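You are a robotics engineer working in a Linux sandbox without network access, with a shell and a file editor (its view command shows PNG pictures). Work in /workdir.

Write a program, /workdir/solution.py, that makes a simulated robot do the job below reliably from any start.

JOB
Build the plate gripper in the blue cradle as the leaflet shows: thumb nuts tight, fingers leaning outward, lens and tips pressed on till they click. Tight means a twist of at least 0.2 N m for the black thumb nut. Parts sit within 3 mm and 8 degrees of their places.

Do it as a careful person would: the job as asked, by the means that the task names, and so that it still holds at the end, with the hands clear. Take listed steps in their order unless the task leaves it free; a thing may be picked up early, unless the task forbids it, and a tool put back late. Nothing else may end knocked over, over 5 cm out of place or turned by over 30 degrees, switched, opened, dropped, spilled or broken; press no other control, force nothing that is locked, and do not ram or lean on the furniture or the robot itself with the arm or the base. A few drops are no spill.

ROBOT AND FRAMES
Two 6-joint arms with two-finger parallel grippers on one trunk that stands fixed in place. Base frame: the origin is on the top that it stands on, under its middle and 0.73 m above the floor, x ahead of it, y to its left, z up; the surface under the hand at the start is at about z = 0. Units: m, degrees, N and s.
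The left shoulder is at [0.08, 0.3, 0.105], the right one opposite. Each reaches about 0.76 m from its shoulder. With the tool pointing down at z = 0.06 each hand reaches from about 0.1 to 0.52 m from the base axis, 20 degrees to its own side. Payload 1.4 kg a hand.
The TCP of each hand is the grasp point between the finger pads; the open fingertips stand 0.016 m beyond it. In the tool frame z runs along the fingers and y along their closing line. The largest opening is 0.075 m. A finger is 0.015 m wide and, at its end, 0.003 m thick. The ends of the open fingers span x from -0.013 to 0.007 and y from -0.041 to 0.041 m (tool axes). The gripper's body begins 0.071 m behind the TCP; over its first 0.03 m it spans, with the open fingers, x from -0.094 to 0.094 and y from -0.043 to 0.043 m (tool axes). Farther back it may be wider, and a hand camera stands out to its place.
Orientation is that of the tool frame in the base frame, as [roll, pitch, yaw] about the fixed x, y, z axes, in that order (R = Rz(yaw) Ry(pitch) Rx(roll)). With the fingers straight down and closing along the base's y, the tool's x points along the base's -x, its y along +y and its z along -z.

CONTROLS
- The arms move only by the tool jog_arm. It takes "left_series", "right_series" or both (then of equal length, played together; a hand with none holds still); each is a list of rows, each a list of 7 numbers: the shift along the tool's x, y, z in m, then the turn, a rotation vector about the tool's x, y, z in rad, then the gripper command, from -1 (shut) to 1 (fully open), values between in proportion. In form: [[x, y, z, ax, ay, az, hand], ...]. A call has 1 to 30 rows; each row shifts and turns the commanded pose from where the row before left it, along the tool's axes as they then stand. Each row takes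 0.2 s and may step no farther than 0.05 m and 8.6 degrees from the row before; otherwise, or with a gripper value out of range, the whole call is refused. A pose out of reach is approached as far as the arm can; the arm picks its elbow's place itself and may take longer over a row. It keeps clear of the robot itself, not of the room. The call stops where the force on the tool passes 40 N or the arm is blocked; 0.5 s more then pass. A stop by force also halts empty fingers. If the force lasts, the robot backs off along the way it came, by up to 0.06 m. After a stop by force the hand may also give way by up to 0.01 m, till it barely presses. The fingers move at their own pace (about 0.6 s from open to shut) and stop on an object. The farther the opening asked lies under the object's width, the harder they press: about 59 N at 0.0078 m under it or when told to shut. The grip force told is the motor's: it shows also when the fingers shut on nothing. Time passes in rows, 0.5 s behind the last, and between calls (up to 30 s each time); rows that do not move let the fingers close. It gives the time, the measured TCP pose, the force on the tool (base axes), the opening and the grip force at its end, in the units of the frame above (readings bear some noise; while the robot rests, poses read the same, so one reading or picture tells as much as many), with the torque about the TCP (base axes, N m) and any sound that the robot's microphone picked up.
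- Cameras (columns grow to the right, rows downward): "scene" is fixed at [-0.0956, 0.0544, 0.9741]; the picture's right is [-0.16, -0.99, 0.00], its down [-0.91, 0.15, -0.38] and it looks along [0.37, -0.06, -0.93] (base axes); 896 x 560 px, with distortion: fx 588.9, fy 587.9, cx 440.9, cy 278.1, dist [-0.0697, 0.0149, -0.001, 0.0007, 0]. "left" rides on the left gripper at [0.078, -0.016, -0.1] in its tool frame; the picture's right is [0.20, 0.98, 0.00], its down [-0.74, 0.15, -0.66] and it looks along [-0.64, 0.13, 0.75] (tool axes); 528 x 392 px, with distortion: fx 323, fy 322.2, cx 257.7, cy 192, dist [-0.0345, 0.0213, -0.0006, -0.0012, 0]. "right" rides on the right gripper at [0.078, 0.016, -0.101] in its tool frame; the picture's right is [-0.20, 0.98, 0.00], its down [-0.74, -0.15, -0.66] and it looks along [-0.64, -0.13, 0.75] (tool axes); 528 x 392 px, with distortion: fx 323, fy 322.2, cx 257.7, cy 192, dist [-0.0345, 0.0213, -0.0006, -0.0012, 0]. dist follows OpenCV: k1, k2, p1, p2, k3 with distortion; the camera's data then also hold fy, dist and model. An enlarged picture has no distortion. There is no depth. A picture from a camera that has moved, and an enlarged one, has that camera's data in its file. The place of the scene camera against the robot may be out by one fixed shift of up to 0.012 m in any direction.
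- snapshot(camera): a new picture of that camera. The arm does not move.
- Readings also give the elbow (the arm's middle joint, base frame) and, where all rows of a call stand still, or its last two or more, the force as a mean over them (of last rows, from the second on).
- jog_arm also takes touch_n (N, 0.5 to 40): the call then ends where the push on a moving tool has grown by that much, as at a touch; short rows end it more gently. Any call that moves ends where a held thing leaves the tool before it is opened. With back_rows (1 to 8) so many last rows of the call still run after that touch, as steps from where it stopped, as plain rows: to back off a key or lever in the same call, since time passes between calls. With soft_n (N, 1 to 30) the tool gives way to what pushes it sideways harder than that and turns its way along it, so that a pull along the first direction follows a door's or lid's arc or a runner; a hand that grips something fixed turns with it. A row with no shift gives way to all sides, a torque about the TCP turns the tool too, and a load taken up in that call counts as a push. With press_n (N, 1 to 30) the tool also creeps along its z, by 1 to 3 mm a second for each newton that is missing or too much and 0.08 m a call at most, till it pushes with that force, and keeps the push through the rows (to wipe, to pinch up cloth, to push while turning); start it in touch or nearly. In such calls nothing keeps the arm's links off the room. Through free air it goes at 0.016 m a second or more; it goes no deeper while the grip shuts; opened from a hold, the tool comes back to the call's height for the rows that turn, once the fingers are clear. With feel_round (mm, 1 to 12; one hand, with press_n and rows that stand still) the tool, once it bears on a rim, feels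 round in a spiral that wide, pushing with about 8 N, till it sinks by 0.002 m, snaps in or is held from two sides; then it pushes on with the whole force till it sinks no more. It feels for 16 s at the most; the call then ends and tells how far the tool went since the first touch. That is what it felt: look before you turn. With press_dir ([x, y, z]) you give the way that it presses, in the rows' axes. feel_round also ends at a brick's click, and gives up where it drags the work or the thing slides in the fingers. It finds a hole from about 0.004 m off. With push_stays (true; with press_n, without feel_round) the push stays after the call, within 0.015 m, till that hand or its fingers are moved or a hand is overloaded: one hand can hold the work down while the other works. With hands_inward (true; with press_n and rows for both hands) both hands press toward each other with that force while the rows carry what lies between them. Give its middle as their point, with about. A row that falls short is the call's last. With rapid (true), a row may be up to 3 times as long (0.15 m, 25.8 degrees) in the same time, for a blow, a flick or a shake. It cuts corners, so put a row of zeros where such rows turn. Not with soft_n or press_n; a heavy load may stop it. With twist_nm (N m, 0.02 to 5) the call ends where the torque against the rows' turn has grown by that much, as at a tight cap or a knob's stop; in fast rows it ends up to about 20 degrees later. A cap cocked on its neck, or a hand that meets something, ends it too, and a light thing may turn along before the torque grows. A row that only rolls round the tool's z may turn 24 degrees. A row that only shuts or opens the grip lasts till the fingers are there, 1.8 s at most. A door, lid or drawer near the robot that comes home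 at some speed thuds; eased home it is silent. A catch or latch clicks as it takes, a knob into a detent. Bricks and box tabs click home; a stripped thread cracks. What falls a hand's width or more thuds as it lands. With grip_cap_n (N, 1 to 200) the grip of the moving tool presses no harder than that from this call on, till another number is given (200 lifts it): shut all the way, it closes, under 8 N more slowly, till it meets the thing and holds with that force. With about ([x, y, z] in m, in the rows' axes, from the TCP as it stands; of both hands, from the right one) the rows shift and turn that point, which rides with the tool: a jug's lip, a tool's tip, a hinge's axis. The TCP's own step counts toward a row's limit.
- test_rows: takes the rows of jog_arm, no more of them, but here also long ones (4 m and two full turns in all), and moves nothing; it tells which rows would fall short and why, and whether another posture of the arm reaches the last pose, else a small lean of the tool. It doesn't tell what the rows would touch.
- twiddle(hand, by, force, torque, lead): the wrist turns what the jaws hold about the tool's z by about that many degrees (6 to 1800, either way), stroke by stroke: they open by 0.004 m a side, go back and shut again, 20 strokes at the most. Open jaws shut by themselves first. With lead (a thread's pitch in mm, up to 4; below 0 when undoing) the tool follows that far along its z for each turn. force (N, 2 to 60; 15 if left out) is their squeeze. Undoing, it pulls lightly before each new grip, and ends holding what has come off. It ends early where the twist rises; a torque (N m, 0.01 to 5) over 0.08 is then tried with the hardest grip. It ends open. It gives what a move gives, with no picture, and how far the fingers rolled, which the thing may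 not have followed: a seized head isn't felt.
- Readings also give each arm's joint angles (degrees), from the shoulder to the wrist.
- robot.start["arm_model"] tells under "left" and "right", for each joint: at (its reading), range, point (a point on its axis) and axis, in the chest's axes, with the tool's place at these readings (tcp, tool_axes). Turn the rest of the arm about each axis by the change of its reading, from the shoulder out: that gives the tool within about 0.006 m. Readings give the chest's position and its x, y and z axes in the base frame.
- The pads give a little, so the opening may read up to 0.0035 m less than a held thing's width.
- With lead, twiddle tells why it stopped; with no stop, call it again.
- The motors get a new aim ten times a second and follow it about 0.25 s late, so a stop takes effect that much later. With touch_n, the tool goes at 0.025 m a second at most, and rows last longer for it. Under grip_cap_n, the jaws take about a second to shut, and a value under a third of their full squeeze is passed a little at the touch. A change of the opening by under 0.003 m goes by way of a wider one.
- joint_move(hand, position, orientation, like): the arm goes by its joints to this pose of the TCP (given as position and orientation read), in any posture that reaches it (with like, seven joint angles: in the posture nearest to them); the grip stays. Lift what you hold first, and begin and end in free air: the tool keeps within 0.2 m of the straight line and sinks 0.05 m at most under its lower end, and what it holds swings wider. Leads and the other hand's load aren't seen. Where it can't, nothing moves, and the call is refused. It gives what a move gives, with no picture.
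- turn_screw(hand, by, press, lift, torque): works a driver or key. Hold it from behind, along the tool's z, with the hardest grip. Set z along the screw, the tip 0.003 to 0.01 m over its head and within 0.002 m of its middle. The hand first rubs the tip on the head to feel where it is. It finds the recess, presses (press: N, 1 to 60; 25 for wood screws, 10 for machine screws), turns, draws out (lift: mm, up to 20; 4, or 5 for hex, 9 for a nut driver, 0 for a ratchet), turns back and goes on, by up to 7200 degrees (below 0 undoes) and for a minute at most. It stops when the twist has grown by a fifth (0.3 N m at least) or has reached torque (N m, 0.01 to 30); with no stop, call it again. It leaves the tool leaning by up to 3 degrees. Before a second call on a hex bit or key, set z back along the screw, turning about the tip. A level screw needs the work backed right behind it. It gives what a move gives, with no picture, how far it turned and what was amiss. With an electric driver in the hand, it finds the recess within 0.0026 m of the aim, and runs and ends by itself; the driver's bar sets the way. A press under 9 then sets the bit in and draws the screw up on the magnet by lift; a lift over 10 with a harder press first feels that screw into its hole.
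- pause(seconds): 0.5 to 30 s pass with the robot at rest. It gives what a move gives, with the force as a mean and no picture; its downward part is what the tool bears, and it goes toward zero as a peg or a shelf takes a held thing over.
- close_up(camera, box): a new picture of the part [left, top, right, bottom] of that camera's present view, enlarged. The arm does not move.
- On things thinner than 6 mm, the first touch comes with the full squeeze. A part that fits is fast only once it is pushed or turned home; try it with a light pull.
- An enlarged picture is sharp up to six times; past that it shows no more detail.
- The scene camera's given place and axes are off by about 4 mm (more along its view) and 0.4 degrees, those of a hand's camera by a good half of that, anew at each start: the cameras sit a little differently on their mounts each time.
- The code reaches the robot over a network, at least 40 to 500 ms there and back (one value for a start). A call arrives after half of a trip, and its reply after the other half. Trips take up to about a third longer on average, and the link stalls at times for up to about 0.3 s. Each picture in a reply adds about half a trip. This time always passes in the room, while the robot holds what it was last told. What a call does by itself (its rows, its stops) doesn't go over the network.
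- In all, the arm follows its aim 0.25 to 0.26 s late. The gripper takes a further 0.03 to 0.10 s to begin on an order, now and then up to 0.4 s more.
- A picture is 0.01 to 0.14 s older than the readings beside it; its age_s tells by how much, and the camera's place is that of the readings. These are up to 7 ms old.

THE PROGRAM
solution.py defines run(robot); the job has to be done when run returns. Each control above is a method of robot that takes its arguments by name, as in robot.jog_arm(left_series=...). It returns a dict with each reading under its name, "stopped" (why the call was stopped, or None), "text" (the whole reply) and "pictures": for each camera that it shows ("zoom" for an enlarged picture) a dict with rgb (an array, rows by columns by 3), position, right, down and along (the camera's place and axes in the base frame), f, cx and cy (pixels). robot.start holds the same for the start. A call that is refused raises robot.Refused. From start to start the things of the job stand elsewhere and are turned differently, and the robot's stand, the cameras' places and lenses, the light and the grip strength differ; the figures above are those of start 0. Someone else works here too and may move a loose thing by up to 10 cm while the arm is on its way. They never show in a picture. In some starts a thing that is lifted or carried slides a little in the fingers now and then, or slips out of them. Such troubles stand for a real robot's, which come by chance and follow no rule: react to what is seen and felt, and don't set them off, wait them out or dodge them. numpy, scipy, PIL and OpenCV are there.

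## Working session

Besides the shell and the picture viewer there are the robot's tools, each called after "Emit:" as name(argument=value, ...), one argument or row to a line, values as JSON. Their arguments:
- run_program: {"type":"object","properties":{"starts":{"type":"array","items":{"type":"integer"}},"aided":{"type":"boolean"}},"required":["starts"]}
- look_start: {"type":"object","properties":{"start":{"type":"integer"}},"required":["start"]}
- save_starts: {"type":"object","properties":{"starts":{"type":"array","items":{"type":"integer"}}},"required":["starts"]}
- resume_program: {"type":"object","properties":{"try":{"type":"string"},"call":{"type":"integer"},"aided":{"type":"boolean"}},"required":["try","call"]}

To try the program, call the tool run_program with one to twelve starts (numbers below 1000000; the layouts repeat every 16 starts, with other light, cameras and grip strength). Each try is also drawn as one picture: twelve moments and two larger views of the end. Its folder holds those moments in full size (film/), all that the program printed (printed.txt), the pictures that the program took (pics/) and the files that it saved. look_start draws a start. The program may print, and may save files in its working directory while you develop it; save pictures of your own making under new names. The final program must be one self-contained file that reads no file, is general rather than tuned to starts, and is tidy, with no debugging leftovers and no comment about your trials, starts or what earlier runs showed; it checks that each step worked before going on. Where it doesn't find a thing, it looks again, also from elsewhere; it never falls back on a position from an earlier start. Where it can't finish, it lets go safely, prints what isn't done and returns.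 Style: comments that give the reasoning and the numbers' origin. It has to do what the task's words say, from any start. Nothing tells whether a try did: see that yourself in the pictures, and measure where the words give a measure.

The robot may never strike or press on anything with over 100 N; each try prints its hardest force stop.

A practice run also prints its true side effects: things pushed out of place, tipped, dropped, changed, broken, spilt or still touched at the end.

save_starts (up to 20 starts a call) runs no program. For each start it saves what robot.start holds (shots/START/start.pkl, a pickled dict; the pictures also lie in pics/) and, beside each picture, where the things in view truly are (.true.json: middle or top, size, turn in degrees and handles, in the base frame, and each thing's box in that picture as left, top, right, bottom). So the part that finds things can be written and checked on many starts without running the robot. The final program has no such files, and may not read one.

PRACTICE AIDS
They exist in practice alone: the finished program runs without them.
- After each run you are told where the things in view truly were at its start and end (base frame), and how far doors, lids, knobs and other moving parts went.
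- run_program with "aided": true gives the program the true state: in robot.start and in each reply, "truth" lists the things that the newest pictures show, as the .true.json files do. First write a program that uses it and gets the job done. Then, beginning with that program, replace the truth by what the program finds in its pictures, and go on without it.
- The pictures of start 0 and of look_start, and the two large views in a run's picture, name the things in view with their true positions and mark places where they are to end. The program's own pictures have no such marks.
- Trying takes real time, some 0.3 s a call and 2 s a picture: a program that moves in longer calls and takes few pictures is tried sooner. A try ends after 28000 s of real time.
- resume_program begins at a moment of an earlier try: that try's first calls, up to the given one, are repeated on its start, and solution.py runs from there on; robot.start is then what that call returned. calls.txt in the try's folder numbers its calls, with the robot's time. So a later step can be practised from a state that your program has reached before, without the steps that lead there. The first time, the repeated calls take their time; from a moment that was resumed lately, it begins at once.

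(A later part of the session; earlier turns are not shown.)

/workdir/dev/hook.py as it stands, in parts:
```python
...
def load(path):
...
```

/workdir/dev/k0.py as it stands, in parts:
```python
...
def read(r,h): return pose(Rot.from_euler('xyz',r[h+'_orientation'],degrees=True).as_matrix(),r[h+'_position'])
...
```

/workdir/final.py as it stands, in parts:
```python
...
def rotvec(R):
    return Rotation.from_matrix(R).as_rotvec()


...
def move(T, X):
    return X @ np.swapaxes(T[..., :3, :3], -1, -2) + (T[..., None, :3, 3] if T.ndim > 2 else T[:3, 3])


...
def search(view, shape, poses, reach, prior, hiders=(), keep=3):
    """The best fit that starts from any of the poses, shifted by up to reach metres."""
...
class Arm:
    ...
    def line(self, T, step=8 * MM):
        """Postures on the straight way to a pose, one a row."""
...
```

View /workdir/pics/m0.png

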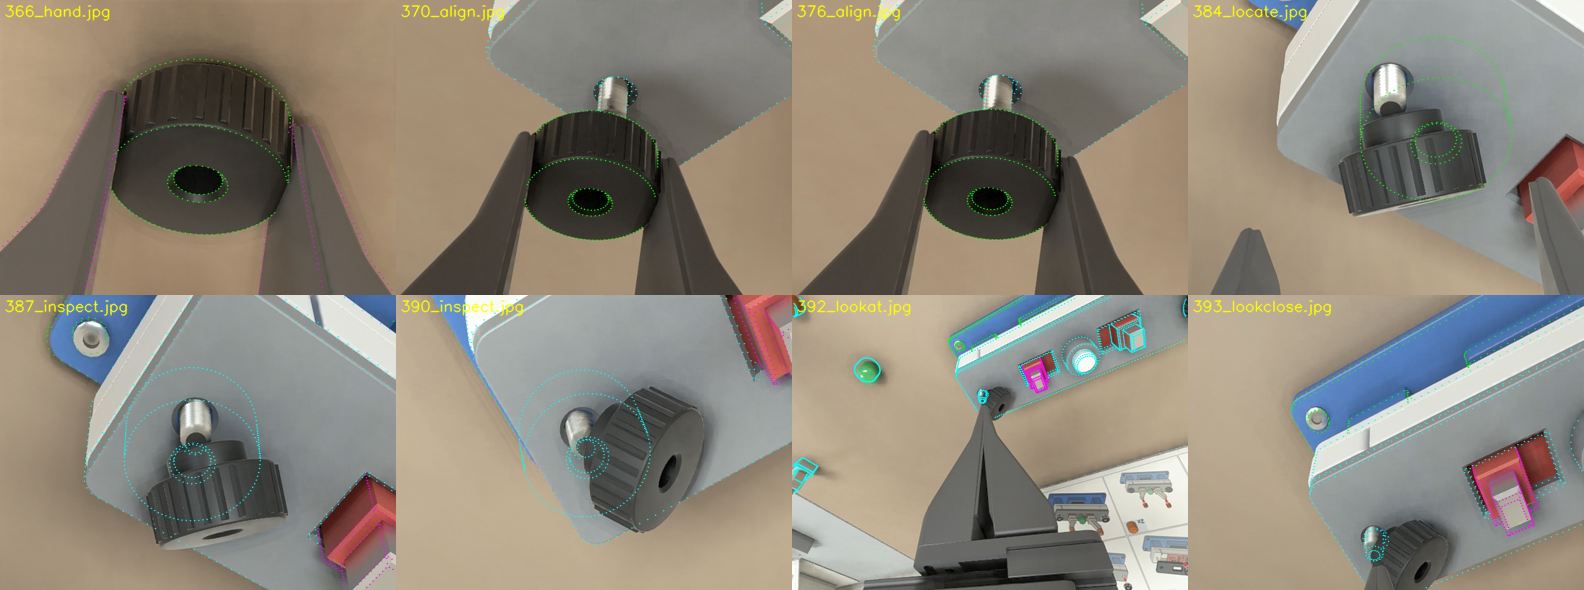

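```bash
cd /workdir/runs; cat > /tmp/nuts.py <<'E'
import glob,re,sys
for f in sorted(glob.glob('/workdir/runs/032*/log.txt')+glob.glob('/workdir/runs/041*/log.txt')+glob.glob('/workdir/runs/04[2-9]*/log.txt')):
    L=open(f).read().split('\n'); i=0
    for i,l in enumerate(L):
        if ' plan nut' in l and 'True' in l:
            out=[]; last=None; nxt=None
            for j in range(i+1,len(L)):
                m=L[j]
                if ' plan ' in m: break
                if re.search('dipped|coned|pushed',m): last=m; out.append(m.split()[2][0])
                if 'stroke' in m:
                    nxt=next((x for x in L[j:] if 'locate nut' in x),'')
                    print(f.split('/')[3],l.split()[4][0],re.search(r'\((.*)\)',l).group(1).split(',')[4],''.join(out),re.sub(r'\s+',' ',' '.join(last.split()[3:-1])),'| stroke',' '.join(m.split()[3:6]),'|',' '.join(nxt.split()[4:])[:22],nxt.split()[-1]); break
E
python /tmp/nuts.py; python - <<'E'
import json
for l in open('/workdir/runs/041_start33/replies.txt'):
    n,k,r=json.loads(l)
    if 375<=n<=382: print(n,k,r['time_s'],r['left_position'],r['left_orientation'],r['left_wrist_force'],r['left_ft_torque'],r['left_grip_width'],r['left_joint angles'],r.get('heard'))
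E
```

```text
032_start11 l  8 d [ 1.52 -1.01 6.47 0.5 1.32 -0.13] [-0.6 -0.7 -0.3] | stroke 114.53 78.21 0.08 | [-0.17 0.54 0. -0.03 - 0.60
032_start11 l  8 dc [ 2.39 -1.1 4.41 -0.31 0.09 -1. ] [-0.7 0. 1.2] | stroke 114.94 78.60 0.04 | [-0.13 0.8 -0.03 -0.04 0.55
032_start12 l  8 dc [ 0.21 0.94 6.26 0.02 0.26 -0.94] [-0.1 -0.9 0.2] | stroke 107.64 78.14 0.10 | [-0.83 0.86 -0.04 -0.0 0.52
032_start12 r  8 ddc [ 3.1 0.6 4.67 -0.09 0.11 -1.61] [-0.8 -0.5 0.5] | stroke 114.90 78.11 0.08 | [ 0.8 -0.81 0. 0.07 0. 0.54
032_start13 r  8 dc [ 0.81 0.81 4.53 0.24 -0.05 -0.92] [1.8 0.8 1.8] | stroke 108.06 78.78 0.06 | [-1.56 0.97 -0.1 0.09  0.53
032_start13 l  16 dd [-0.66 0.74 5.5 1.19 0.48 -0.22] [0.4 0.4 0.3] | stroke 54.10 80.16 0.03 | [ 0.75 0.67 -0. 0.11 0 0.54
032_start14 r  8 dc [ 0.28 0.15 4.76 0.21 0.2 -1.18] [ 0.3 -0.6 0.1] | stroke 122.12 79.78 0.04 | [-0.15 -1.24 -0.07 0.0 0.53
032_start14 r  24 d [-0.15 -0.26 7.29 -0.13 0.82 -0.18] [0.3 1.1 0.5] | stroke 101.60 78.70 0.05 | [ 0.53 -0.16 -0.04 0.0 0.52
032_start15 l  8 dc [ 1.1 -0.77 5.43 -0.08 -0.17 -0.98] [ 1.1 -1.7 2.1] | stroke 114.53 77.66 0.08 | [ 0.84 0.02 -0.13 -0.2 0.58
032_start15 r  8 d [ 0.32 0.27 6.01 -1.22 1.21 0.31] [1.4 0.8 0.1] | stroke 114.97 80.24 0.04 | [-0.11 -0.07 -0.13 -0. 0.54
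032_start16 r  8 d [ 0.26 0.07 6.77 -0.89 0.91 0.13] [-2.1 -1.7 -1. ] | stroke 108.02 78.89 0.08 | [ 0.37 -0.71 -0.1 -0.0 0.61
032_start16 r  8 d [ 0.85 -0.08 7.3 -0.74 1.37 0.59] [-0.8 -0.9 -0.8] | stroke 108.08 78.88 0.08 | [-0.27 0.63 -0.15 0.01 0.53
032_start17 l  8 dc [ 0.94 -1.91 4.48 -0.13 0.12 -1.08] [-1.3 1.1 0.7] | stroke 108.22 78.31 0.09 | [-0.69 -0.56 -0.03 -0. 0.50
032_start17 l  16 ddc [ 0.77 0.17 5.86 -0.39 0.36 -0.86] [ 0.4 -0.2 2.9] | stroke 47.48 79.87 0.03 | [-2.11 -0.17 -0.11 -0. 0.48
032_start19 r  8 dc [ 2.89 0.3 5.09 -0.01 -0.52 -1.18] [1.7 0.3 1.4] | stroke 95.18 78.50 0.07 | [ 0.45 -0.53 0.01 0.06 0.53
032_start19 r  8 dc [ 0.02 0.26 5.38 0.09 -0.06 -0.87] [1.1 0.4 0.7] | stroke 107.86 78.16 0.04 | [-0.86 0.38 -0.17 -0.0 0.53
032_start21 r  8 dc [-0.52 0.23 4.69 0.15 0.01 -0.92] [0.8 0.6 2.8] | stroke 114.87 79.36 0.04 | [-1.29 -0.46 -0.08 -0. 0.53
032_start21 r  8 dc [ 2.72 -0.18 4.52 -0.19 -0.8 -0.82] [ 1.1 -1.1 0.2] | stroke 114.90 78.99 0.05 | [ 0.76 -1.25 -0.06 0.0 0.56
032_start4 l  8 dc [ 1.02 -0.69 4.78 -0.3 0.1 -0.77] [-1.3 0.9 -0.1] | stroke 114.31 78.37 0.03 | [ 1.63 -0.4 -0.17 -0.1 0.57
032_start4 l  16 dc [ 1.16 -3.29 5.31 -0.52 -0.47 -0.99] [-0.1 0.9 0.1] | stroke 66.84 78.65 0.02 | [ 1.11 -1.1 -0.12 -0.2 0.54
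041_start28 l  8 dc [ 0.75 0.42 5.96 0.07 -0.16 -0.86] [-0.9 -0.7 0.6] | stroke 107.93 77.77 0.06 | [ 1.28 1.39 -0.11 -0.0 0.56
041_start28 r  8 dc [ 1.35 2.62 4.91 0.27 -0.42 -1.01] [ 1. -0.1 1.8] | stroke 114.34 78.62 0.04 | [-0. -0.6 0.03 -0.05 0 0.59
041_start30 r  8 dc [-0.51 0.58 4.5 -0.15 0.18 -0.84] [-0.1 -0.3 2.4] | stroke 122.15 80.02 0.08 | [-0.65 -0.9 0.06 0.19  0.56
041_start30 r  24 d [-0.94 0.23 7.3 -0.61 1.11 -0.03] [ 0.1 -0.4 0.9] | stroke 101.33 78.98 0.04 | [-1.94 0.92 -0.06 -0.0 0.56
041_start31 l  8 dc [ 1.79 -0.52 4.89 -0.02 -0.02 -0.9 ] [-0.5 0.8 2. ] | stroke 114.67 77.99 0.05 | [ 0.48 1.27 -0.04 -0.0 0.58
041_start31 r  8 dc [ 0.39 0.75 5.23 0.06 0.41 -1.2 ] [ 0.1 -0.5 1.5] | stroke 115.01 78.00 0.06 | [-0.44 0.7 -0.1 -0.15  0.56
041_start32 r  8 dc [-0.39 0.1 6.17 0.11 0.46 -1.2 ] [-0.7 -1.4 0.6] | stroke 108.23 78.56 0.08 | [-1.07 -0.11 0.03 -0.1 0.56
041_start32 r  8 d [ 0.48 -0.14 6.86 -0.16 0.78 -0.62] [ 0.8 0. -0.3] | stroke 108.10 79.09 0.06 | [ 0.27 -1.3 -0.03 0.06 0.56
041_start33 l  8 dd [ 1.17 -0.76 4.55 0.56 0.26 -0.07] [ 0.8 0.3 -0.9] | stroke 108.00 77.73 0.05 | [-0.06 0.1 -0.12 -0.11 0.55
041_start33 l  16 dd [-0.85 1.64 6.36 0.79 0.03 0.51] [ 1.2 -1. 1.4] | stroke 47.07 80.51 0.06 | [-9.66 3.74 -0.02 -0.1 0.12
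041_start34 l  8 dc [ 1.16 -0.59 4.15 -0.17 0.15 -0.88] [-0.6 0.6 0.3] | stroke 114.83 78.87 0.06 | [-0.79 0.67 -0.1 0.07  0.55
041_start34 l  16 ddc [ 1.59 -2.35 4.88 -0.37 -0.48 -0.66] [1. 1. 0.8] | stroke 66.87 78.81 0.06 | [-0.03 -0.14 0.01 0.08 0.52
041_start35 r  16 d [ 0.28 0.42 6.53 -0.76 1.78 0.1 ] [-1.6 -0.4 -1.2] | stroke 74.33 78.54 0.06 | [ 0.37 0.34 -0.08 -0.1 0.58
041_start35 r  8 d [ 0.22 -0.31 7.14 0.74 0.97 -1.54] [ 0.7 0.3 -1.1] | stroke 108.53 77.91 0.05 | [-0.62 -1.33 -0.14 -0. 0.56
041_start37 r  8 dc [ 1.99 1.03 4.37 -0.2 -0.35 -0.92] [1.8 0.3 0.8] | stroke 115.22 79.31 0.03 | [ 0.37 -0.01 -0.03 0.0 0.48
041_start37 r  8 d [-0.38 -0.3 7.25 0.87 0.9 -0.9 ] [-0.3 0.6 1.9] | stroke 115.30 77.84 0.05 | [ 0.68 -0.53 -0.21 -0. 0.48
041_start38 l  8 dc [ 1.63 -1.94 5.36 -0.46 -0.1 -0.87] [-1.9 0.4 -0.9] | stroke 108.24 77.84 0.03 | [-0. 0.38 -0.05 0.09 - 0.56
041_start38 r  8 d [ 0.12 -0.36 6.69 -1.05 0.75 0.69] [ 0.9 -0.5 -0.2] | stroke 114.71 79.01 0.05 | [-0.54 -0.74 -0.04 -0. 0.52
041_start39 l  8 dc [ 1.35 -0.74 5.6 -0.01 -0.21 -1.03] [-0.7 -1.1 1.5] | stroke 107.99 77.32 0.03 | [-0.28 -0.87 -0.16 0.2 0.53
041_start39 l  16 ddc [ 0.93 0.61 6.67 -0.74 0.08 -1. ] [ 0.8 -1.3 0.7] | stroke 67.41 78.70 0.07 | [-1.03 -0.3 -0.01 0.05 0.56
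375 jog_arm 889.4 [0.2953, -0.0834, 0.1135] [-177.0, 14.0, 120.6] [0.7, -2.2, 0.4] [-0.03, 0.01, -0.01] 0.0236 [57.4, 39.2, 0.0, 53.6, 73.2, 86.6, -1.9] None
377 jog_arm 891.8 [0.2947, -0.0823, 0.1114] [-177.0, 13.6, 120.6] [-0.6, 0.5, -1.4] [0.0, -0.02, -0.01] 0.0236 [57.4, 39.3, 0.0, 54.0, 73.2, 86.6, -1.9] None
378 jog_arm 893.5 [0.2945, -0.0824, 0.1072] [-177.0, 13.0, 120.6] [1.2, -1.0, 1.4] [0.03, -0.06, 0.01] 0.0236 [57.4, 39.9, 0.0, 54.0, 73.2, 86.5, -1.9] None
379 jog_arm 896.1 [0.3023, -0.0817, 0.1065] [-176.7, 15.8, 73.9] [-2.9, 4.3, -0.3] [-0.03, -0.04, 0.06] 0.0236 [56.5, 43.3, 0.0, 48.1, 80.8, 75.8, -49.0] None
380 jog_arm 897.5 [0.3015, -0.0811, 0.1064] [-176.6, 15.8, 73.5] [-0.5, -0.8, 0.5] [0.02, 0.02, -0.06] 0.0418 [56.5, 43.2, 0.0, 48.2, 80.9, 75.8, -49.4] None
381 jog_arm 900.1 [0.3011, -0.0803, 0.1352] [-179.7, 18.4, 72.6] [1.1, -1.2, -0.4] [0.0, 0.02, -0.04] 0.0418 [56.5, 39.3, 0.0, 48.4, 80.8, 75.6, -49.5] None
382 jog_arm 908.0 [0.1989, 0.3971, 0.1674] [179.9, 3.9, -144.9] [0.4, 0.4, 1.0] [-0.02, 0.0, 0.02] 0.0418 [-34.9, -15.4, 0.0, 107.6, 83.9, 90.1, 0.1] None
```

```bash
cd /workdir/src; cat e_arm.py
```

```text
from d_parts import *  # build: skip


class Trouble(Exception):
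    """A step did not work; the text says what was seen or felt."""


class NoWay(Trouble):
    """A move was not made, or not to its end, for want of reach or room."""


# ----------------------------------------------------------------------------
# One arm. Its readings are off by a fixed angle in each joint, by some play and
# by some sag, all of which calibrate() finds. Its joints stay behind their
# command by their friction, so each command is set ahead by a lag that is
# learnt on the way.
# ----------------------------------------------------------------------------

STIFFNESS = np.array([80, 80, 80, 10, 10, 10.])  # N m / rad: torque read against lag, pressing on the table
SCATTER = np.array([.22, .15, .2, .12, .12, .12]) * DEG  # of where a joint stops: its friction varies along its way
FULL_OPENING = .075
ROW_SHIFT, ROW_TURN = .04, 7.5 * DEG  # safely under the limits of a row
PICTURE = np.array([528, 392])
SHIFT_ONLY = np.diag([1., 1, 1, 0, 0, 0])


class Arm:
    # Rows: joint offsets, play, sag for each metre of lever, twist of the camera's mount, shift of the base.
    PRIOR = np.outer([0, 1, 0, 0, 0], np.array([.17, .05, .05, .08, .15, .1]) * DEG)
    SPREAD = np.array([np.array([1.5, 1, 1, 4, 1.5, 1.5]) * DEG, np.full(6, .06 * DEG),
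                       np.array([.01, 1, 1, 2, 2, .01]) * DEG, [.5 * MM] * 3 + [.25 * DEG] * 3, np.full(6, .03)])

    def __init__(self, robot, hand):
        self.robot, self.hand, self.told_base, self.reply = robot, hand, BASES[hand], robot.start
        self.side = 1 if hand == "left" else -1
        self.lens = robot.start["pictures"][hand]
        self.told_mount = inv(read_pose(robot.start, hand)) @ camera_pose(self.lens)
        self.mount, self.errors = self.told_mount, self.PRIOR.copy()
        self.command = self.home = self.read = inverse(self.told_base, read_pose(robot.start, hand))
        self.aim, self.synced, self.clicked = FULL_OPENING, False, False
        # How far each joint stays behind its command, going up and going down: on average, and where it last stopped.
        self.lags = np.outer(BOTH, [.45, .8, .9, .65, .7, .55]) * DEG
        self.last_way, self.last_lag = np.zeros(6), np.zeros(6)
        self.weight, self.burden = 0.0, np.zeros(3)  # of what it holds, and where that lies in the tool frame

    # -- where it is ---------------------------------------------------------

    @property
    def base(self):
        return self.told_base + self.errors[4, :3]

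    @property
    def width(self):
        return self.reply[self.hand + "_grip_width"]

    @property
    def force(self):
        return np.array(self.reply.get(self.hand + "_mean force", self.reply[self.hand + "_wrist_force"]))

    def levers(self, q):
        """How far the hand sinks for each radian of each joint."""
        T, points, axes = chain(self.base, q)
        middle = points[..., 5:, :] + .06 * T[..., None, :3, 2]
        return -np.cross(axes, middle - points)[..., 2]

    def terms(self, read, command):
        """What the first three rows of the errors are multiplied with."""
        return np.array([np.ones(6), -np.tanh((command - read) / (.3 * DEG)), self.levers(read)])

    def true(self, read, command):
        return read + (self.errors[:3] * self.terms(read, command)).sum(0)

    def as_read(self, q):
        return q - self.errors[0] - self.errors[2] * self.levers(q)

    @property
    def q(self):
        return self.true(self.read, self.command)

    @property
    def tool(self):
        return forward(self.base, self.q)

    @property
    def camera_in_tool(self):
        return nudge(self.mount, np.zeros(3), self.errors[3])

    def solve(self, T, margin=3 * DEG):
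        """Joint angles for tool poses; NaN where a joint would come within the margin of its end."""
        q = inverse(self.base, T)
        read = q - self.errors[0]
        ok = ((read > LIMITS[:, 0] + margin) & (read < LIMITS[:, 1] - margin)).all(-1)
        ok &= q[..., 1] > -35 * DEG  # farther back, the elbow leaves the room that the cameras have seen
        return np.where(ok[..., None], q, np.nan)

    # -- moving --------------------------------------------------------------

    def take(self, reply, swung=True):
        """Note a reply. Unless it was swung, the first joint's motor only wanders in its play, and the arm stays."""
        before, self.reply, self.read = self.read, reply, inverse(self.told_base, read_pose(reply, self.hand))
        if not swung and abs(self.read[0] - before[0]) < .3 * DEG:
            self.read[0] = before[0]
        self.clicked |= any(word in str(reply.get("heard")) for word in ("snap", "click"))

    def sync(self):
        """Rows only add to the commanded pose; a move by the joints sets it to a known one."""
        T = forward(self.told_base, self.read)
        angles = Rotation.from_matrix(T[:3, :3]).as_euler("xyz", degrees=True)
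        self.command, self.synced = self.read, True
        try:
            self.take(self.robot.joint_move(hand=self.hand, position=T[:3, 3].tolist(), orientation=angles.tolist()))
        except self.robot.Refused:
            self.synced = False

    def send(self, commands, **options):
        """Play joint commands as rows. Returns the trouble that cut the call short, if one did."""
        path = [self.command]
        for q in np.reshape(commands, (-1, 6)).clip(LIMITS[:, 0] + .4 * DEG, LIMITS[:, 1] - .4 * DEG):
            d = gap(forward(self.base, path[-1]), forward(self.base, q))
            size = max(np.linalg.norm(d[:3]) / ROW_SHIFT, np.linalg.norm(d[3:]) / ROW_TURN,
                       np.abs(q - path[-1]).max() / (1.2 * ROW_TURN))
            path += list(np.linspace(path[-1], q, int(size) + 2)[1:])
        T = forward(self.base, path)
        grip = float(np.clip(2 * self.aim / FULL_OPENING - 1, -1, 1))
        rows = [np.r_[d[:3, 3], rotvec(d[:3, :3])].round(8).tolist() + [grip] for d in inv(T[:-1]) @ T[1:]]
        for i in range(0, len(rows), 30):
            reply = self.robot.jog_arm(**{self.hand + "_series": rows[i:i + 30]}, **options)
            self.take(reply, np.ptp(path, axis=0)[0] > .05 * DEG or abs(self.width - reply[self.hand + "_grip_width"]) > MM)
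            self.command = path[min(i + 30, len(rows))]
            hook.moved(self, path[i:i + 31])  # build: skip
            if self.reply["stopped"] or any("out of reach" in key for key in self.reply):
                self.command, self.synced = self.read, False
                return Trouble(self.reply["stopped"]) if self.reply["stopped"] else NoWay("the arm fell short")
        return None

    def pushing(self, q, force, point):
        """How far the commands must lead the joints for a force (base axes) at a point of the tool."""
        return force @ jacobian(self.base, q, move(forward(self.base, q), point))[:3] / STIFFNESS

    def holding(self, q):
        """The command that would hold a posture if there were no friction."""
        return self.as_read(q) + self.pushing(q, self.weight * EZ, self.burden)

    def lag(self, way):
        """The lag for joints that go up (1) or down (-1); for those at rest (0), the middle of their friction."""
        return self.lags.mean(0) + way * (self.lags[0] - self.lags[1]) / 2

    def play(self, commands, way, rest, **options):
        """Send commands. With a rest, wait for the slow wrist, then ease off so that no joint creeps on."""
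        before = self.q
        stopped = self.send(commands + (commands[-1:] * 2 + [rest] if rest is not None else commands[-1:]), **options)
        if stopped:
            raise stopped
        if rest is None:
            self.last_way = np.zeros(6)
            return
        lag, moved = commands[-1] - self.holding(self.q), np.abs(self.q - before) > .12 * DEG
        most = way * self.lag(way) + 1.3 * DEG  # beyond that, something other than friction holds the joint
        self.last_lag = np.where(way != 0, way * np.minimum(way * lag + ~moved * .1 * DEG, most), self.last_lag)
        self.last_way = np.where(way != 0, way, self.last_way)
        self.lags += .2 * (lag - self.lags) * (np.array(BOTH)[:, None] == way) * (moved & (way * lag < most))

    def follow(self, path, forces=None, point=np.zeros(3), ease=True, **options):
        """Go through true joint angles, one a row, pushing with the forces (base axes) at a point of the tool."""
        last, way, commands = self.q, np.zeros(6), []
        for i, q in enumerate(path):
            moved = np.abs(q - last) > .1 * DEG
            way, last = np.where(moved, np.sign(q - last), way), np.where(moved, q, last)
            commands.append(self.holding(q) + self.lag(way) + (0 if forces is None else self.pushing(q, forces[i], point)))
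        self.play(commands, way, self.holding(path[-1]) + self.lag(0) if ease else None, **options)

    def shove(self, step):
        """Turn some joints by small angles; the others keep their command and stay put."""
        way, goal = np.sign(step), self.holding(self.q + step)
        lag = np.where(way == self.last_way, self.last_lag, self.lag(way))
        self.play([np.where(way, goal + lag, self.command)], way, np.where(way, goal + self.lag(0), self.command))

    def line(self, T, step=8 * MM):
        """Postures on the straight way to a pose, one a row."""
        start = self.tool
        d = gap(start, T)
        rows = int(max(np.linalg.norm(d[:3]) / step, np.linalg.norm(d[3:]) / (4 * DEG))) + 1
        Q = self.solve(np.array([blend(start, T, (i + 1) / rows) for i in range(rows)]), .5 * DEG)
        if np.isnan(Q).any():
            raise NoWay("the %s hand cannot reach that far" % self.hand)
        return list(Q)

    def miss(self, T, point, tolerance):
        """The way to the pose T at a point of the tool, and the joints' effect, both in units of the tolerance.

        The tolerance is level and in height (mm), and of tilt and yaw (degrees). All but the height count as
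        they will be when the shoulder has put the height right.
        """
        tool, scale = self.tool, np.array(tolerance)[[0, 0, 1, 2, 2, 3]] * np.repeat([MM, DEG], 3)
        way = np.r_[move(T, point) - move(tool, point), gap(tool, T)[3:]]
        J, rest = jacobian(self.base, self.q, move(tool, point)), np.eye(6)
        rest[:, 2] -= J[:, 1] / J[2, 1] - np.eye(6)[2]
        return rest @ way / scale, rest @ J / scale[:, None]

    def within(self, T, point, tolerance):
        way = self.miss(T, point, tolerance)[0]
        return max(np.hypot(*way[:2]), abs(way[2]), np.hypot(*way[3:5]), abs(way[5])) < 1

    def settle(self, T, point, tolerance, tries, easing=0.0):
        """Bring the tool to the pose T. Every joint that moves adds its scatter, so few are moved.

        The tolerance grows by the share easing with each try.
        """
        if np.linalg.norm(gap(self.tool, T)[:3]) > 7 * MM:
            self.follow(self.line(T, 5 * MM))
        for i in range(tries):
            if self.within(T, point, np.multiply(tolerance, 1 + i * easing)):
                break
            way, J = self.miss(T, point, tolerance)
            if max(abs(way[2]), np.hypot(*way[3:5]), abs(way[5])) > 1:  # these first; the wrist trims the rest later
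                way[:2], J[:2] = way[:2] / 3, J[:2] / 3
            options = []
            for chosen in itertools.product((0, 1), repeat=6):
                A = J * chosen
                step = np.linalg.solve(A.T @ A + np.eye(6) / (2 * DEG) ** 2, A.T @ way)
                options.append((np.sum((way - A @ step) ** 2) + np.sum((A * SCATTER) ** 2), step))
            step = min(options, key=lambda option: option[0])[1]
            log("    trim", way, step / DEG)  # build: skip
            if not step.any():
                break
            self.shove(step)

    def grip(self, aim, **options):
        self.aim = aim
        return self.send([self.command], **options)

    def release(self, aim):
        """Open, and stop pushing and carrying, so that the hand stays where it is."""
        self.aim, self.weight = aim, 0.0
        self.send([self.holding(self.q) + self.lag(0)] * 2)

    # -- looking -------------------------------------------------------------

    def look(self, points=None, least=88):
        """The hand camera's view, enlarged round the points if there are any."""
        box = np.r_[0, 0, PICTURE]
        if points is not None:
            X = move(inv(self.tool @ self.camera_in_tool), points)
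            u = X[:, :2] / np.maximum(X[:, 2:], .01) * self.lens["f"] + [self.lens["cx"], self.lens["cy"]]
            u = u.clip(0, PICTURE)
            size = PICTURE * np.clip(((np.ptp(u, axis=0) + 24) / PICTURE).max(), least / PICTURE[0], 1)
            corner = ((u.min(0) + u.max(0) - size) / 2).clip(0, PICTURE - size)
            box = np.r_[corner, corner + size]
        picture = self.robot.close_up(camera=self.hand, box=[int(round(b)) for b in box])["pictures"]["zoom"]
        return HandView(self, picture)


class HandView(View):
    """A hand camera's view, with the readings that it was taken at."""

    def __init__(self, arm, picture):
        super().__init__(picture, np.eye(4))
        self.arm, self.command, self.jaws = arm, arm.command, jaws(round(arm.width, 4), rails=True)
        self.read = np.r_[arm.read[0], inverse(arm.told_base, camera_pose(picture) @ inv(arm.told_mount))[1:]]
        self.renew()

    def renew(self):
        self.tool = forward(self.arm.base, self.arm.true(self.read, self.command))
        self.place(self.tool @ self.arm.camera_in_tool, [(self.jaws, self.tool)])
        return self


class Sighting:
    """The cradle's pose as a hand camera saw it."""

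    def __init__(self, view, T, information):
        self.arm, self.read, self.terms = view.arm, view.read, view.arm.terms(view.read, view.command)
        self.seen = view.to_camera @ T
        J = jacobian(self.arm.base, view.read, T[:3, 3])
        noise = np.linalg.inv(information + loose(50, 50, 20, 20)) + np.linalg.inv(loose(.15, .2, .1, .05))
        self.weight = np.linalg.inv(noise + J @ J.T * (.05 * DEG) ** 2)


def calibrate(arms, sightings, cradle):
    """Fit the arms' errors and the cradle's pose: it is fixed, and flat on the table."""
    n = Arm.PRIOR.size
    prior = np.r_[np.ones(3), np.tile(Arm.SPREAD.ravel(), len(arms)) ** -2]
    for turn in range(5):
        H = np.diag(prior)
        g = prior * np.concatenate([np.zeros(3)] + [(arm.errors - Arm.PRIOR).ravel() for arm in arms])
        for i, arm in enumerate(arms):  # at the start the fingertips lie within some 3 mm of their reading
            q, J = arm.true(arm.home, arm.home), np.zeros((3, len(prior)))
            p = forward(arm.base, q)[:3, 3]
            columns = [jacobian(arm.base, q, p) * t for t in arm.terms(arm.home, arm.home)]
            J[:, 3 + n * i:3 + n * (i + 1)] = np.hstack(columns + [0 * SHIFT_ONLY, SHIFT_ONLY])[:3]
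            H += J.T @ J / .003 ** 2
            g += J.T @ (p - forward(arm.told_base, arm.home)[:3, 3]) / .003 ** 2
        for s in sightings:
            q = s.read + (s.arm.errors[:3] * s.terms).sum(0)
            tool = forward(s.arm.base, q)
            T = tool @ s.arm.camera_in_tool @ s.seen
            Jq, R = jacobian(s.arm.base, q, T[:3, 3]), tool[:3, :3]
            Jm = np.block([[R, np.cross(R.T, T[:3, 3] - tool[:3, 3]).T], [0 * R, R]])
            J, first = np.zeros((6, len(prior))), 3 + n * arms.index(s.arm)
            J[[0, 1, 5], [0, 1, 2]] = -1
            J[:, first:first + n] = np.hstack([Jq * t for t in s.terms] + [Jm, SHIFT_ONLY])
            r = gap(cradle, T)
            W = s.weight / (1 + (turn > 1) * r @ s.weight @ r / 20)  # a bad fit counts for little
            H += J.T @ W @ J
            g += J.T @ W @ r
        x = -np.linalg.solve(H, g)
        cradle = flat(*(cradle[:2, 3] + x[:2]), yaw_of(cradle) + x[2])
        for arm, dx in zip(arms, x[3:].reshape(len(arms), *Arm.PRIOR.shape)):
            arm.errors = arm.errors + dx
    return cradle
```

```bash
cd /workdir/dev; cat ld.py; cat > q30.py <<'E'
from ld import *
import pickle,glob,cv2
run=sys.argv[1]; ims=[]
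for tag in sys.argv[2:]:
    d=pickle.load(open(glob.glob('/workdir/runs/%s/vw/%s*'%(run,tag))[0],'rb'))
    T=d['things'][0][1]; H=inv(d['tool'])@T
    print(tag,d['things'][0][0],'H',H[:3,3]*1e3,rotvec(H[:3,:3])/DEG,'f',d['f'],d['c'],'w',d['width'])
    im=cv2.imdecode(d['png'],1)[...,::-1]
    # warp to a common pinhole view
    f0=1800; 
    if not ims:
        p=move(inv(d['camera']),move(T,[0,0,.008])); c0=np.array([400,400])-f0*p[:2]/p[2]
    s=f0/d['f']; M=np.array([[s,0,c0[0]-s*d['c'][0]],[0,s,c0[1]-s*d['c'][1]]])
    w=cv2.warpAffine((255*(im/255.)**.6).astype(np.uint8),M,(800,800),flags=cv2.INTER_CUBIC)
    for x in range(0,800,100): cv2.line(w,(x,0),(x,800),(0,255,255),1); cv2.line(w,(0,x),(800,x),(0,255,255),1)
    ims.append(w)
cv2.imwrite('/workdir/pics/m0.png',np.hstack(ims))
E
python q30.py 041_start33 366 370
```

```text
import sys,glob,pickle,time; sys.path[:0]=['/workdir/src','/workdir/dev']
from l_build import *
import hook
def ld(p): return hook.load(sorted(glob.glob('/workdir/runs/'+p))[0])
366 nut H [ 2.9   0.22 21.62] [  21.2  -162.2    -2.07] f 1327.6 [283.1 338.9] w 0.0236
370 nut H [ 0.62  0.56 24.35] [  21.44 -163.18   -2.13] f 998.8 [273.5 339.7] w 0.0236
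```

View /workdir/pics/m0.png

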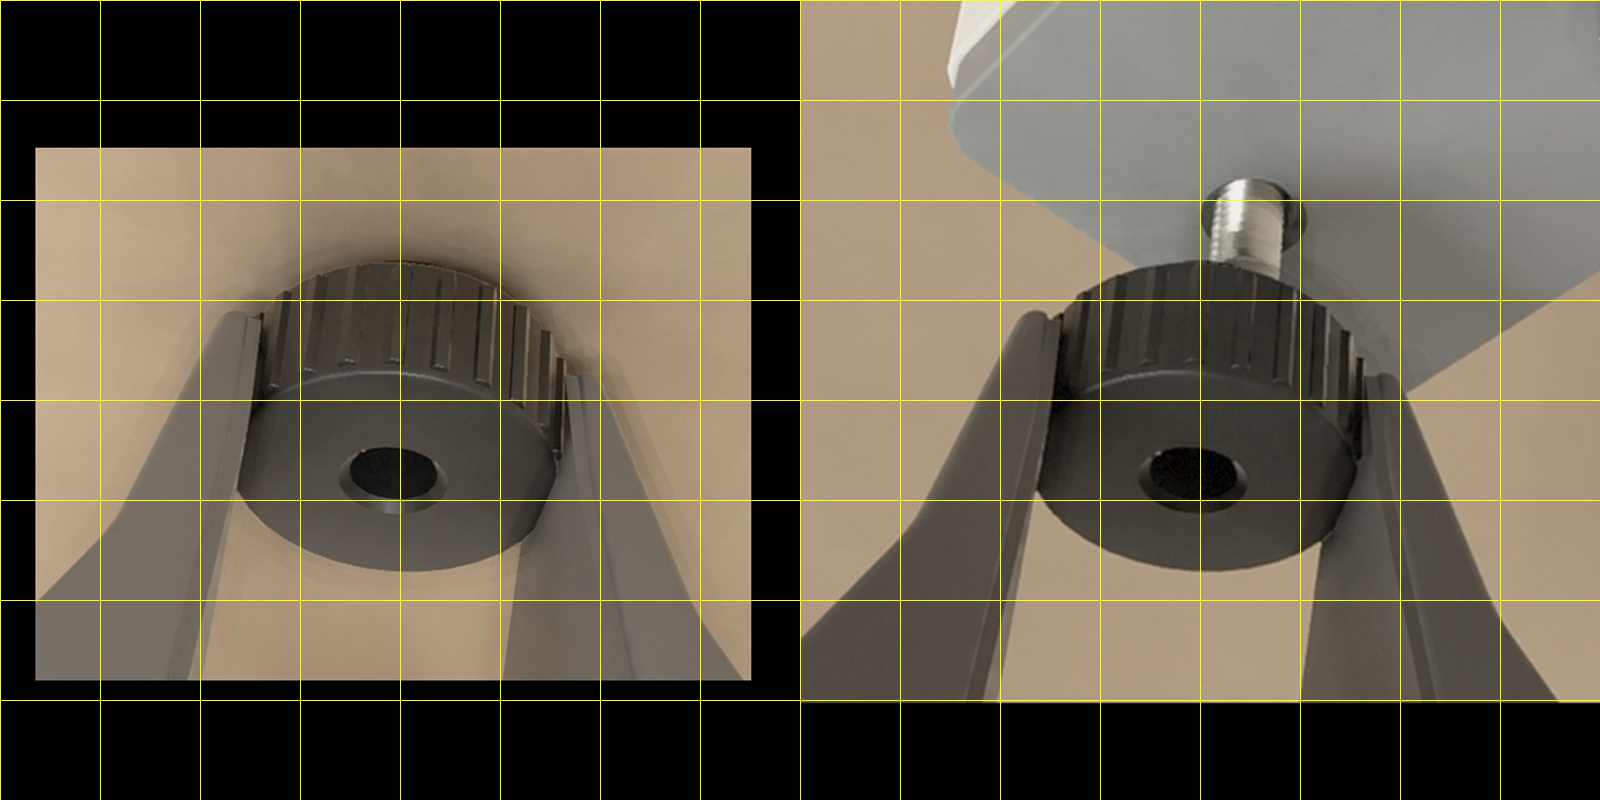

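```bash
cd /workdir/src; cat c_vision.py; grep -l "vw/" ../dev/*.py; grep -n "def loose" -A8 *.py; grep -n "def nudge" -A6 a_kin.py;  grep -n "def gap" -A6 a_kin.py
```

```text
from b_shape import *  # build: skip


# ----------------------------------------------------------------------------
# Seeing: a shape is laid over a picture and moved till its edges lie on the
# picture's edges. Logarithms of the colours make that independent of the light.
# ----------------------------------------------------------------------------

OPPONENT = np.array([[.33, .8, -.45], [.34, -.8, -.45], [.33, 0, .9]], np.float32)


class View:
    """A picture without distortion, the camera's pose and the things that block its sight."""

    def __init__(self, picture, camera, hiders=()):
        self.rgb, self.f = picture["rgb"], picture["f"]
        self.c = np.array([picture["cx"], picture["cy"]], float)
        self.cache = {}
        self.place(camera, hiders)

    def place(self, camera, hiders):
        self.camera, self.hiders = camera, list(hiders)
        self.eye, self.to_camera = camera[:3, 3], inv(camera)

    def px(self, X):
        X = move(self.to_camera, X)
        return X[..., :2] / np.maximum(X[..., 2:], 1e-3) * self.f + self.c

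    def ray(self, u):
        d = (np.asarray(u, float) - self.c) / self.f
        return np.concatenate([d, np.ones_like(d[..., :1])], -1) @ self.camera[:3, :3].T

    def ground(self, u, z=0.0):
        d = self.ray(u)
        return self.eye + d * (z - self.eye[2]) / np.minimum(d[..., 2:], -1e-3)

    def shows(self, X, hiders=()):
        u = self.px(X)
        ok = ((u > 2) & (u < np.array(self.rgb.shape[1::-1]) - 3)).all(1)
        for shape, T in self.hiders + list(hiders):
            i, back = np.flatnonzero(ok), inv(T)
            ok[i] = ~shape.hides(move(back, X[i]), move(back, self.eye))
        return ok

    def mask(self, things, grow=0):
        """The pixels that the (shape, pose) pairs cover."""
        mask = np.zeros(self.rgb.shape[:2], np.uint8)
        for shape, T in things:
            for solid in shape.solids:
                X = move(T, solid)
                ahead = move(self.to_camera, X)[:, 2] > .005
                if ahead.sum() > 2:
                    u = np.round(self.px(X[ahead])).clip(-2e4, 2e4).astype(np.int32)
                    cv2.fillConvexPoly(mask, cv2.convexHull(u), 1)
        change = cv2.dilate if grow > 0 else cv2.erode
        return change(mask, np.ones((2 * abs(grow) + 1,) * 2, np.uint8)) > 0

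    def gradient(self, blur):
        if blur not in self.cache:
            F = cv2.GaussianBlur(np.log(self.rgb.astype(np.float32) + 25) @ OPPONENT, (0, 0), blur)
            k = np.sqrt(blur * blur + .6) * 2.5 / 8  # a sharp step then reads as its height
            self.cache[blur] = [cv2.Sobel(F, cv2.CV_32F, a, 1 - a, scale=k) for a in (1, 0)]
        return self.cache[blur]

    def forget(self):
        """Free the memory of all but the masks."""
        self.cache = {key: value for key, value in self.cache.items() if key in ("colours", "room")}

    def peaks(self, u, n, reach, blur):
        """Offsets and strengths (0 to 1) of the edges along the normals n through the pixels u."""
        k = np.arange(-reach - 1, reach + 2)
        where = (u[:, None] + k[None, :, None] * n[:, None]).astype(np.float32)
        gx, gy = (cv2.remap(g, where, None, cv2.INTER_LINEAR) for g in self.gradient(blur))
        nx, ny = n.astype(np.float32).T[:, :, None, None]
        across, along = ((gx * nx + gy * ny) ** 2).sum(2), ((gx * ny - gy * nx) ** 2).sum(2)
        g = np.sqrt(across)
        left, mid, right = g[:, :-2], g[:, 1:-1], g[:, 2:]
        top = (mid >= left) & (mid > right)
        offset = k[1:-1] + np.where(top, .5 * (left - right) / np.minimum(left - 2 * mid + right, -1e-9), 0)
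        aligned = (across / (across + along + 1e-9))[:, 1:-1] ** 6
        return offset, top * mid * mid / (mid * mid + .06 ** 2) * aligned  # 6 % contrast counts half

    def responses(self, step):
        """Blurred edge strength for eight directions, on a grid of so many pixels."""
        if ("responses", step) not in self.cache:
            gx, gy = self.gradient(1.3)
            xx, xy, yy = (gx * gx).sum(2), (gx * gy).sum(2), (gy * gy).sum(2)
            maps = []
            for a in np.arange(8) * np.pi / 8:
                p = (xx * np.cos(a) ** 2 + xy * np.sin(2 * a) + yy * np.sin(a) ** 2).astype(np.float32)
                p = cv2.dilate(p / (p + .08 ** 2) * (p / (xx + yy + 1e-9)) ** 3, np.ones((3, 3)))
                maps.append(cv2.GaussianBlur(p, (0, 0), .6 * step)[::step, ::step])
            self.cache["responses", step] = np.array(maps)
        return self.cache["responses", step]


class Edges:
    """The edge points of a shape that a view shows, and how they move with the shape."""

    def __init__(self, view, shape, T, hiders=()):
        eye = move(inv(T), view.eye)
        i, outline = shape.visible(eye)
        X = move(T, shape.points(eye, i))
        ok = view.shows(X, hiders)
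        self.seen = shape.share[i[ok]].sum() / max(shape.share[i].sum(), 1e-9)
        self.i, self.outline, self.X = i[ok], outline[ok], X[ok]
        Y = move(view.to_camera, self.X)
        D = shape.D[self.i] @ (view.to_camera @ T)[:3, :3].T
        t = D[:, :2] - Y[:, :2] / Y[:, 2:] * D[:, 2:]
        self.weight = np.minimum(np.linalg.norm(t, axis=1) * shape.share[self.i], 1.3)
        self.u, self.n = view.px(self.X), unit(t)[:, ::-1] * [-1, 1]
        g = np.c_[self.n, -(self.n * Y[:, :2]).sum(1) / Y[:, 2]] * view.f / Y[:, 2:]
        self.g = g @ view.camera[:3, :3].T  # pixels across the edge for each metre of shift

    def jacobian(self, origin):
        return np.c_[self.g, np.cross(self.X - origin, self.g)]


def loose(xy, z, tilt, yaw):
    """Information matrix of a pose that is known within so many mm and degrees."""
    return np.diag(1 / np.array([xy * MM, xy * MM, z * MM, tilt * DEG, tilt * DEG, yaw * DEG]) ** 2)


def fit(views, body, T, prior, widths=(5, 3, 2, 1.3, .9), hiders=(), anchor=None):
    """Pose, score (share of edges found, 0 to 1) and information matrix of the best fit.

    The body is a shape, or a list of shapes with their poses in it. Each edge
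    point is drawn to the picture's edges within a width that shrinks from round
    to round; the prior holds the pose near the anchor.
    """
    anchor = T if anchor is None else anchor
    members = body if isinstance(body, list) else [(body, np.eye(4))]
    for width in widths:
        origin, sets, placed = T[:3, 3], [], [(shape, T @ offset) for shape, offset in members]
        for view, member in itertools.product(views, placed):
            e = Edges(view, *member, list(hiders) + [m for m in placed if m is not member])
            if len(e.i):
                found = view.peaks(e.u, e.n, int(2.5 * width + 2), .7 if width < 2.5 else 1.3)
                sets.append((e.jacobian(origin), e.weight, *found))
        if sum(len(s[0]) for s in sets) < 8:
            return T, 0.0, np.zeros((6, 6))
        J, weight, offset, strength = map(np.concatenate, zip(*sets))
        away, x = gap(anchor, T), np.zeros(6)
        for _ in range(6):
            pull = strength * np.exp(-.5 * ((offset - (J @ x)[:, None]) / width) ** 2)
            total = pull.sum(1)
            w = total / (total + .15) * weight * .25 / width ** 2  # neighbours err alike: four count as one
            H = (J.T * w) @ J
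            x = np.linalg.solve(H + prior, J.T @ (w * (pull * offset).sum(1) / (total + 1e-9)) - prior @ away)
        T = nudge(T, origin, x)
    hit = (strength * np.exp(-.5 * (offset - (J @ x)[:, None]) ** 2)).max(1)
    return T, hit @ weight / weight.sum(), H


def slide(view, shape, T, reach, hiders=(), step=3):
    """Best shift of a shape across the picture within reach pixels: the shift and its score."""
    e = Edges(view, shape, T, hiders)
    if len(e.i) < 8:
        return np.zeros(2), 0.0
    maps, r = view.responses(step), int(reach // step) + 1
    padded = view.cache.get(("padded", step, r))
    if padded is None:
        padded = view.cache["padded", step, r] = np.pad(maps, ((0, 0), (r, r + 1), (r, r + 1)))
    windows = np.lib.stride_tricks.sliding_window_view(padded, (2 * r + 1,) * 2, (1, 2))
    direction = np.round(np.arctan2(e.n[:, 1], e.n[:, 0]) / np.pi * 8).astype(int) % 8
    x, y = np.round(e.u / step).astype(int).T
    weight = (e.weight * (1 + e.outline)).astype(np.float32)
    score = np.tensordot(weight / weight.sum(), windows[direction, y, x], 1)
    y, x = np.unravel_index(score.argmax(), score.shape)
    return step * np.array([x - r, y - r]), float(score.max())


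def slid(view, shape, T, shift):
    """The pose moved by that shift in the picture: level, unless the line of sight is within some 15 degrees of level."""
    centre = move(T, shape.centre)
    ray = unit(view.ray(view.px(centre) + shift))
    weighted = ray * [1, 1, 600 * ray[2] ** 2]
    return shifted(T, view.eye + ray * ((centre - view.eye) @ weighted) / (ray @ weighted) - centre)


def span(view, shape, T):
    """The shape's size in the picture, in pixels."""
    return 2 * shape.radius * view.f / np.linalg.norm(move(T, shape.centre) - view.eye)


def search(view, shape, poses, reach, prior, hiders=(), keep=3):
    """The best fit that starts from any of the poses, shifted by up to reach metres."""
    size = span(view, shape, poses[0])
    step = int(np.clip(min(size, size * .045 / shape.radius) / 36, 2, 7))
    pixels = size * reach / (2 * shape.radius)
    trials = [(*slide(view, shape, T, pixels, hiders, step), T) for T in poses]
    trials.sort(key=lambda trial: -trial[1])
    widths = [w for w in (8, 5, 3, 2, 1.3, .9) if w < 1.7 * step]
    fits = [fit([view], shape, slid(view, shape, T, shift), prior, widths, hiders) for shift, _, T in trials[:keep]]
    return max(fits, key=lambda f: f[1])
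../dev/hook.py
../dev/q30.py
c_vision.py:119:def loose(xy, z, tilt, yaw):
c_vision.py-120-    """Information matrix of a pose that is known within so many mm and degrees."""
c_vision.py-121-    return np.diag(1 / np.array([xy * MM, xy * MM, z * MM, tilt * DEG, tilt * DEG, yaw * DEG]) ** 2)
c_vision.py-122-
c_vision.py-123-
c_vision.py-124-def fit(views, body, T, prior, widths=(5, 3, 2, 1.3, .9), hiders=(), anchor=None):
c_vision.py-125-    """Pose, score (share of edges found, 0 to 1) and information matrix of the best fit.
c_vision.py-126-
c_vision.py-127-    The body is a shape, or a list of shapes with their poses in it. Each edge
70:def nudge(T, origin, x):
71-    """T shifted by x[:3] and turned by x[3:] about origin."""
72-    R = rot(x[3:])
73-    return pose(R, origin - R @ origin + x[:3]) @ T
74-
75-
76-def gap(A, B):
76:def gap(A, B):
77-    """Shift and turn that lead from pose A to pose B, in the axes they are given in."""
78-    return np.r_[B[:3, 3] - A[:3, 3], rotvec(B[:3, :3] @ A[:3, :3].T)]
79-
80-
81-def blend(A, B, t):
82-    return nudge(A, A[:3, 3], gap(A, B) * t)
```

```bash
cd /workdir/runs; cat > /tmp/loads.py <<'E'
import glob,re
import numpy as np
for f in sorted(glob.glob('/workdir/runs/0[2-4]*/log.txt')):
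    kind=''
    for l in open(f):
        w=l.split()
        if len(w)<3: continue
        if w[2]=='plan': kind=w[3]+' '+w[4][0]+' '+(re.search(r'\((.*)\)',l).group(1) if '(' in l else '')
        elif w[2]=='load':
            v=np.array([float(x) for x in re.search(r'\[(.*?)\]',l).group(1).split()])
            if np.linalg.norm(v[:3])>1.0 or abs(v[3:]).max()>1.5: print(f.split('/')[3],w[0],kind,v,w[-2:])
E
python /tmp/loads.py; ls -d */vw | wc -l
```

```text
022_start0 542  [ 2.55 -4.36  0.25 -2.83 -0.18  0.34] ['0.49', '0.51']
029_start4 145 housing r 0, 8, 0 [ 0.01 -0.29 -4.56 -0.97  0.09  0.13] ['0.68', '0.67']
029_start5 77 motor l 0, 24, 0 [-0.39 -1.17 -2.2  -2.36  0.6   0.11] ['0.65', '0.63']
029_start5 270 cover r 0, 8, 150 [-0.04  0.19 -4.68  0.46  0.22  3.02] ['0.60', '0.68']
029_start6 255 cover r 0, 8, 165 [-0.31 -0.42 -2.95  0.31  0.26 -2.75] ['0.65', '0.63']
029_start6 513 lens l 0, 16, 0 [ 0.96 -0.71 -1.21 -0.02 -0.31 -0.82] ['0.70', '0.73']
029_start6 563 finger r 0, 8, 0 [-0.14 -0.92 -3.68 -2.44  0.28  0.25] ['0.69', '0.59']
030_start2 105 motor l 0, 8, 0 [-0.33  0.71  0.12  1.77  0.73  0.09] ['0.57', '0.56']
030_start6 76 motor l 0, 8, 0 [-0.2  -0.75 -2.27 -1.31  0.4   0.04] ['0.64', '0.69']
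030_start6 503 lens l 0, 16, 0 [ 0.86 -0.68 -1.3   0.47  0.74 -0.22] ['0.70', '0.72']
030_start6 562 finger r 0, 32, 0 [ 1.98 -0.19 -1.38  0.16 -0.18  0.71] ['0.69', '0.61']
030_start6 579 finger l 0, 24, 0 [-0.23  1.4   0.45  2.51  0.64 -0.46] ['0.69', '0.67']
030_start9 318 nut l 0, 16, 0 [ 2.16 -2.78 -2.3  -1.   -0.59  0.31] ['0.61', '0.61']
032_start15 528 finger l 0, 5, 24, 0, 8, 180 [ 0.14 -1.1   0.66 -1.35 -0.14  0.13] ['0.56', '0.59']
032_start16 539 lens r 0, 2.5, 22, 0, 8, 0 [ 0.9   0.34 -1.04  0.87 -0.83  0.85] ['0.68', '0.76']
032_start16 541 lens r 0, 2.5, 22, 0, 8, 0 [-0.62 -0.18  0.32 -0.91  2.87 -0.29] ['0.65', '0.76']
032_start17 104 housing r 0, 8, 52, 0, 8, 0 [ 0.24  0.3  -6.31  0.66 -0.36 -0.08] ['0.66', '0.65']
032_start17 517 finger l 0, 5, 24, 0, 8, 180 [ 0.01 -0.76  0.75 -1.25 -0.08  0.13] ['0.55', '0.47']
032_start21 560 lens r 0, 2.5, 22, 0, 8, 0 [-0.02  0.05  0.54 -0.08 -2.5  -0.37] ['0.60', '0.68']
032_start4 134 motor l 0, 19, 28, 0, 8, 0 [-0.39 -1.33 -2.99 -3.02  0.59 -0.55] ['0.65', '0.68']
039_start29 100 tip r 0, 10.5, 17, 40, 64, 0 [  9.78  -9.04   8.25  -2.09 -28.03 -19.96] ['0.19', '0.62']
039_start93 119 tip r 0, 10.5, 17, 40, 64, 0 [ -3.9   -2.29  -1.87 -15.91   7.42   1.48] ['0.42', '0.62']
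040_start24 77 motor r 0, 19, 28, 0, 8, 0 [ 0.47  0.02 -0.67 -1.09 -1.57 -0.1 ] ['0.64', '0.59']
041_start31 492 finger r 0, 5, 24, 0, 0, 180 [-0.56  0.   -1.74  0.27  2.1   0.85] ['0.61', '0.60']
041_start31 515 finger l 0, 5, 24, 0, 8, 180 [-0.13  0.53 -0.09 -1.97  0.4   1.06] ['0.55', '0.48']
041_start32 96 motor r 0, 19, 28, 0, 8, 0 [ 0.23  0.92 -4.87  2.25 -0.47  0.24] ['0.66', '0.63']
041_start32 126 housing l 0, 8, 52, 0, 16, 0 [ 0.05 -0.11 -5.21 -0.72  0.11 -0.17] ['0.62', '0.56']
041_start33 112 housing r 0, 8, 52, 0, 8, 0 [-0.27  0.14 -4.84  0.32  0.78 -0.18] ['0.69', '0.64']
041_start33 370 nut l 0, 5, 25, 0, 16, 0 [ 1.72 -2.41 -2.   -0.94 -0.36 -0.09] ['0.59', '0.61']
041_start34 379 nut l 0, 5, 25, 0, 16, 0 [ 2.49 -3.34 -2.66 -1.55 -0.53  0.75] ['0.57', '0.58']
72
```

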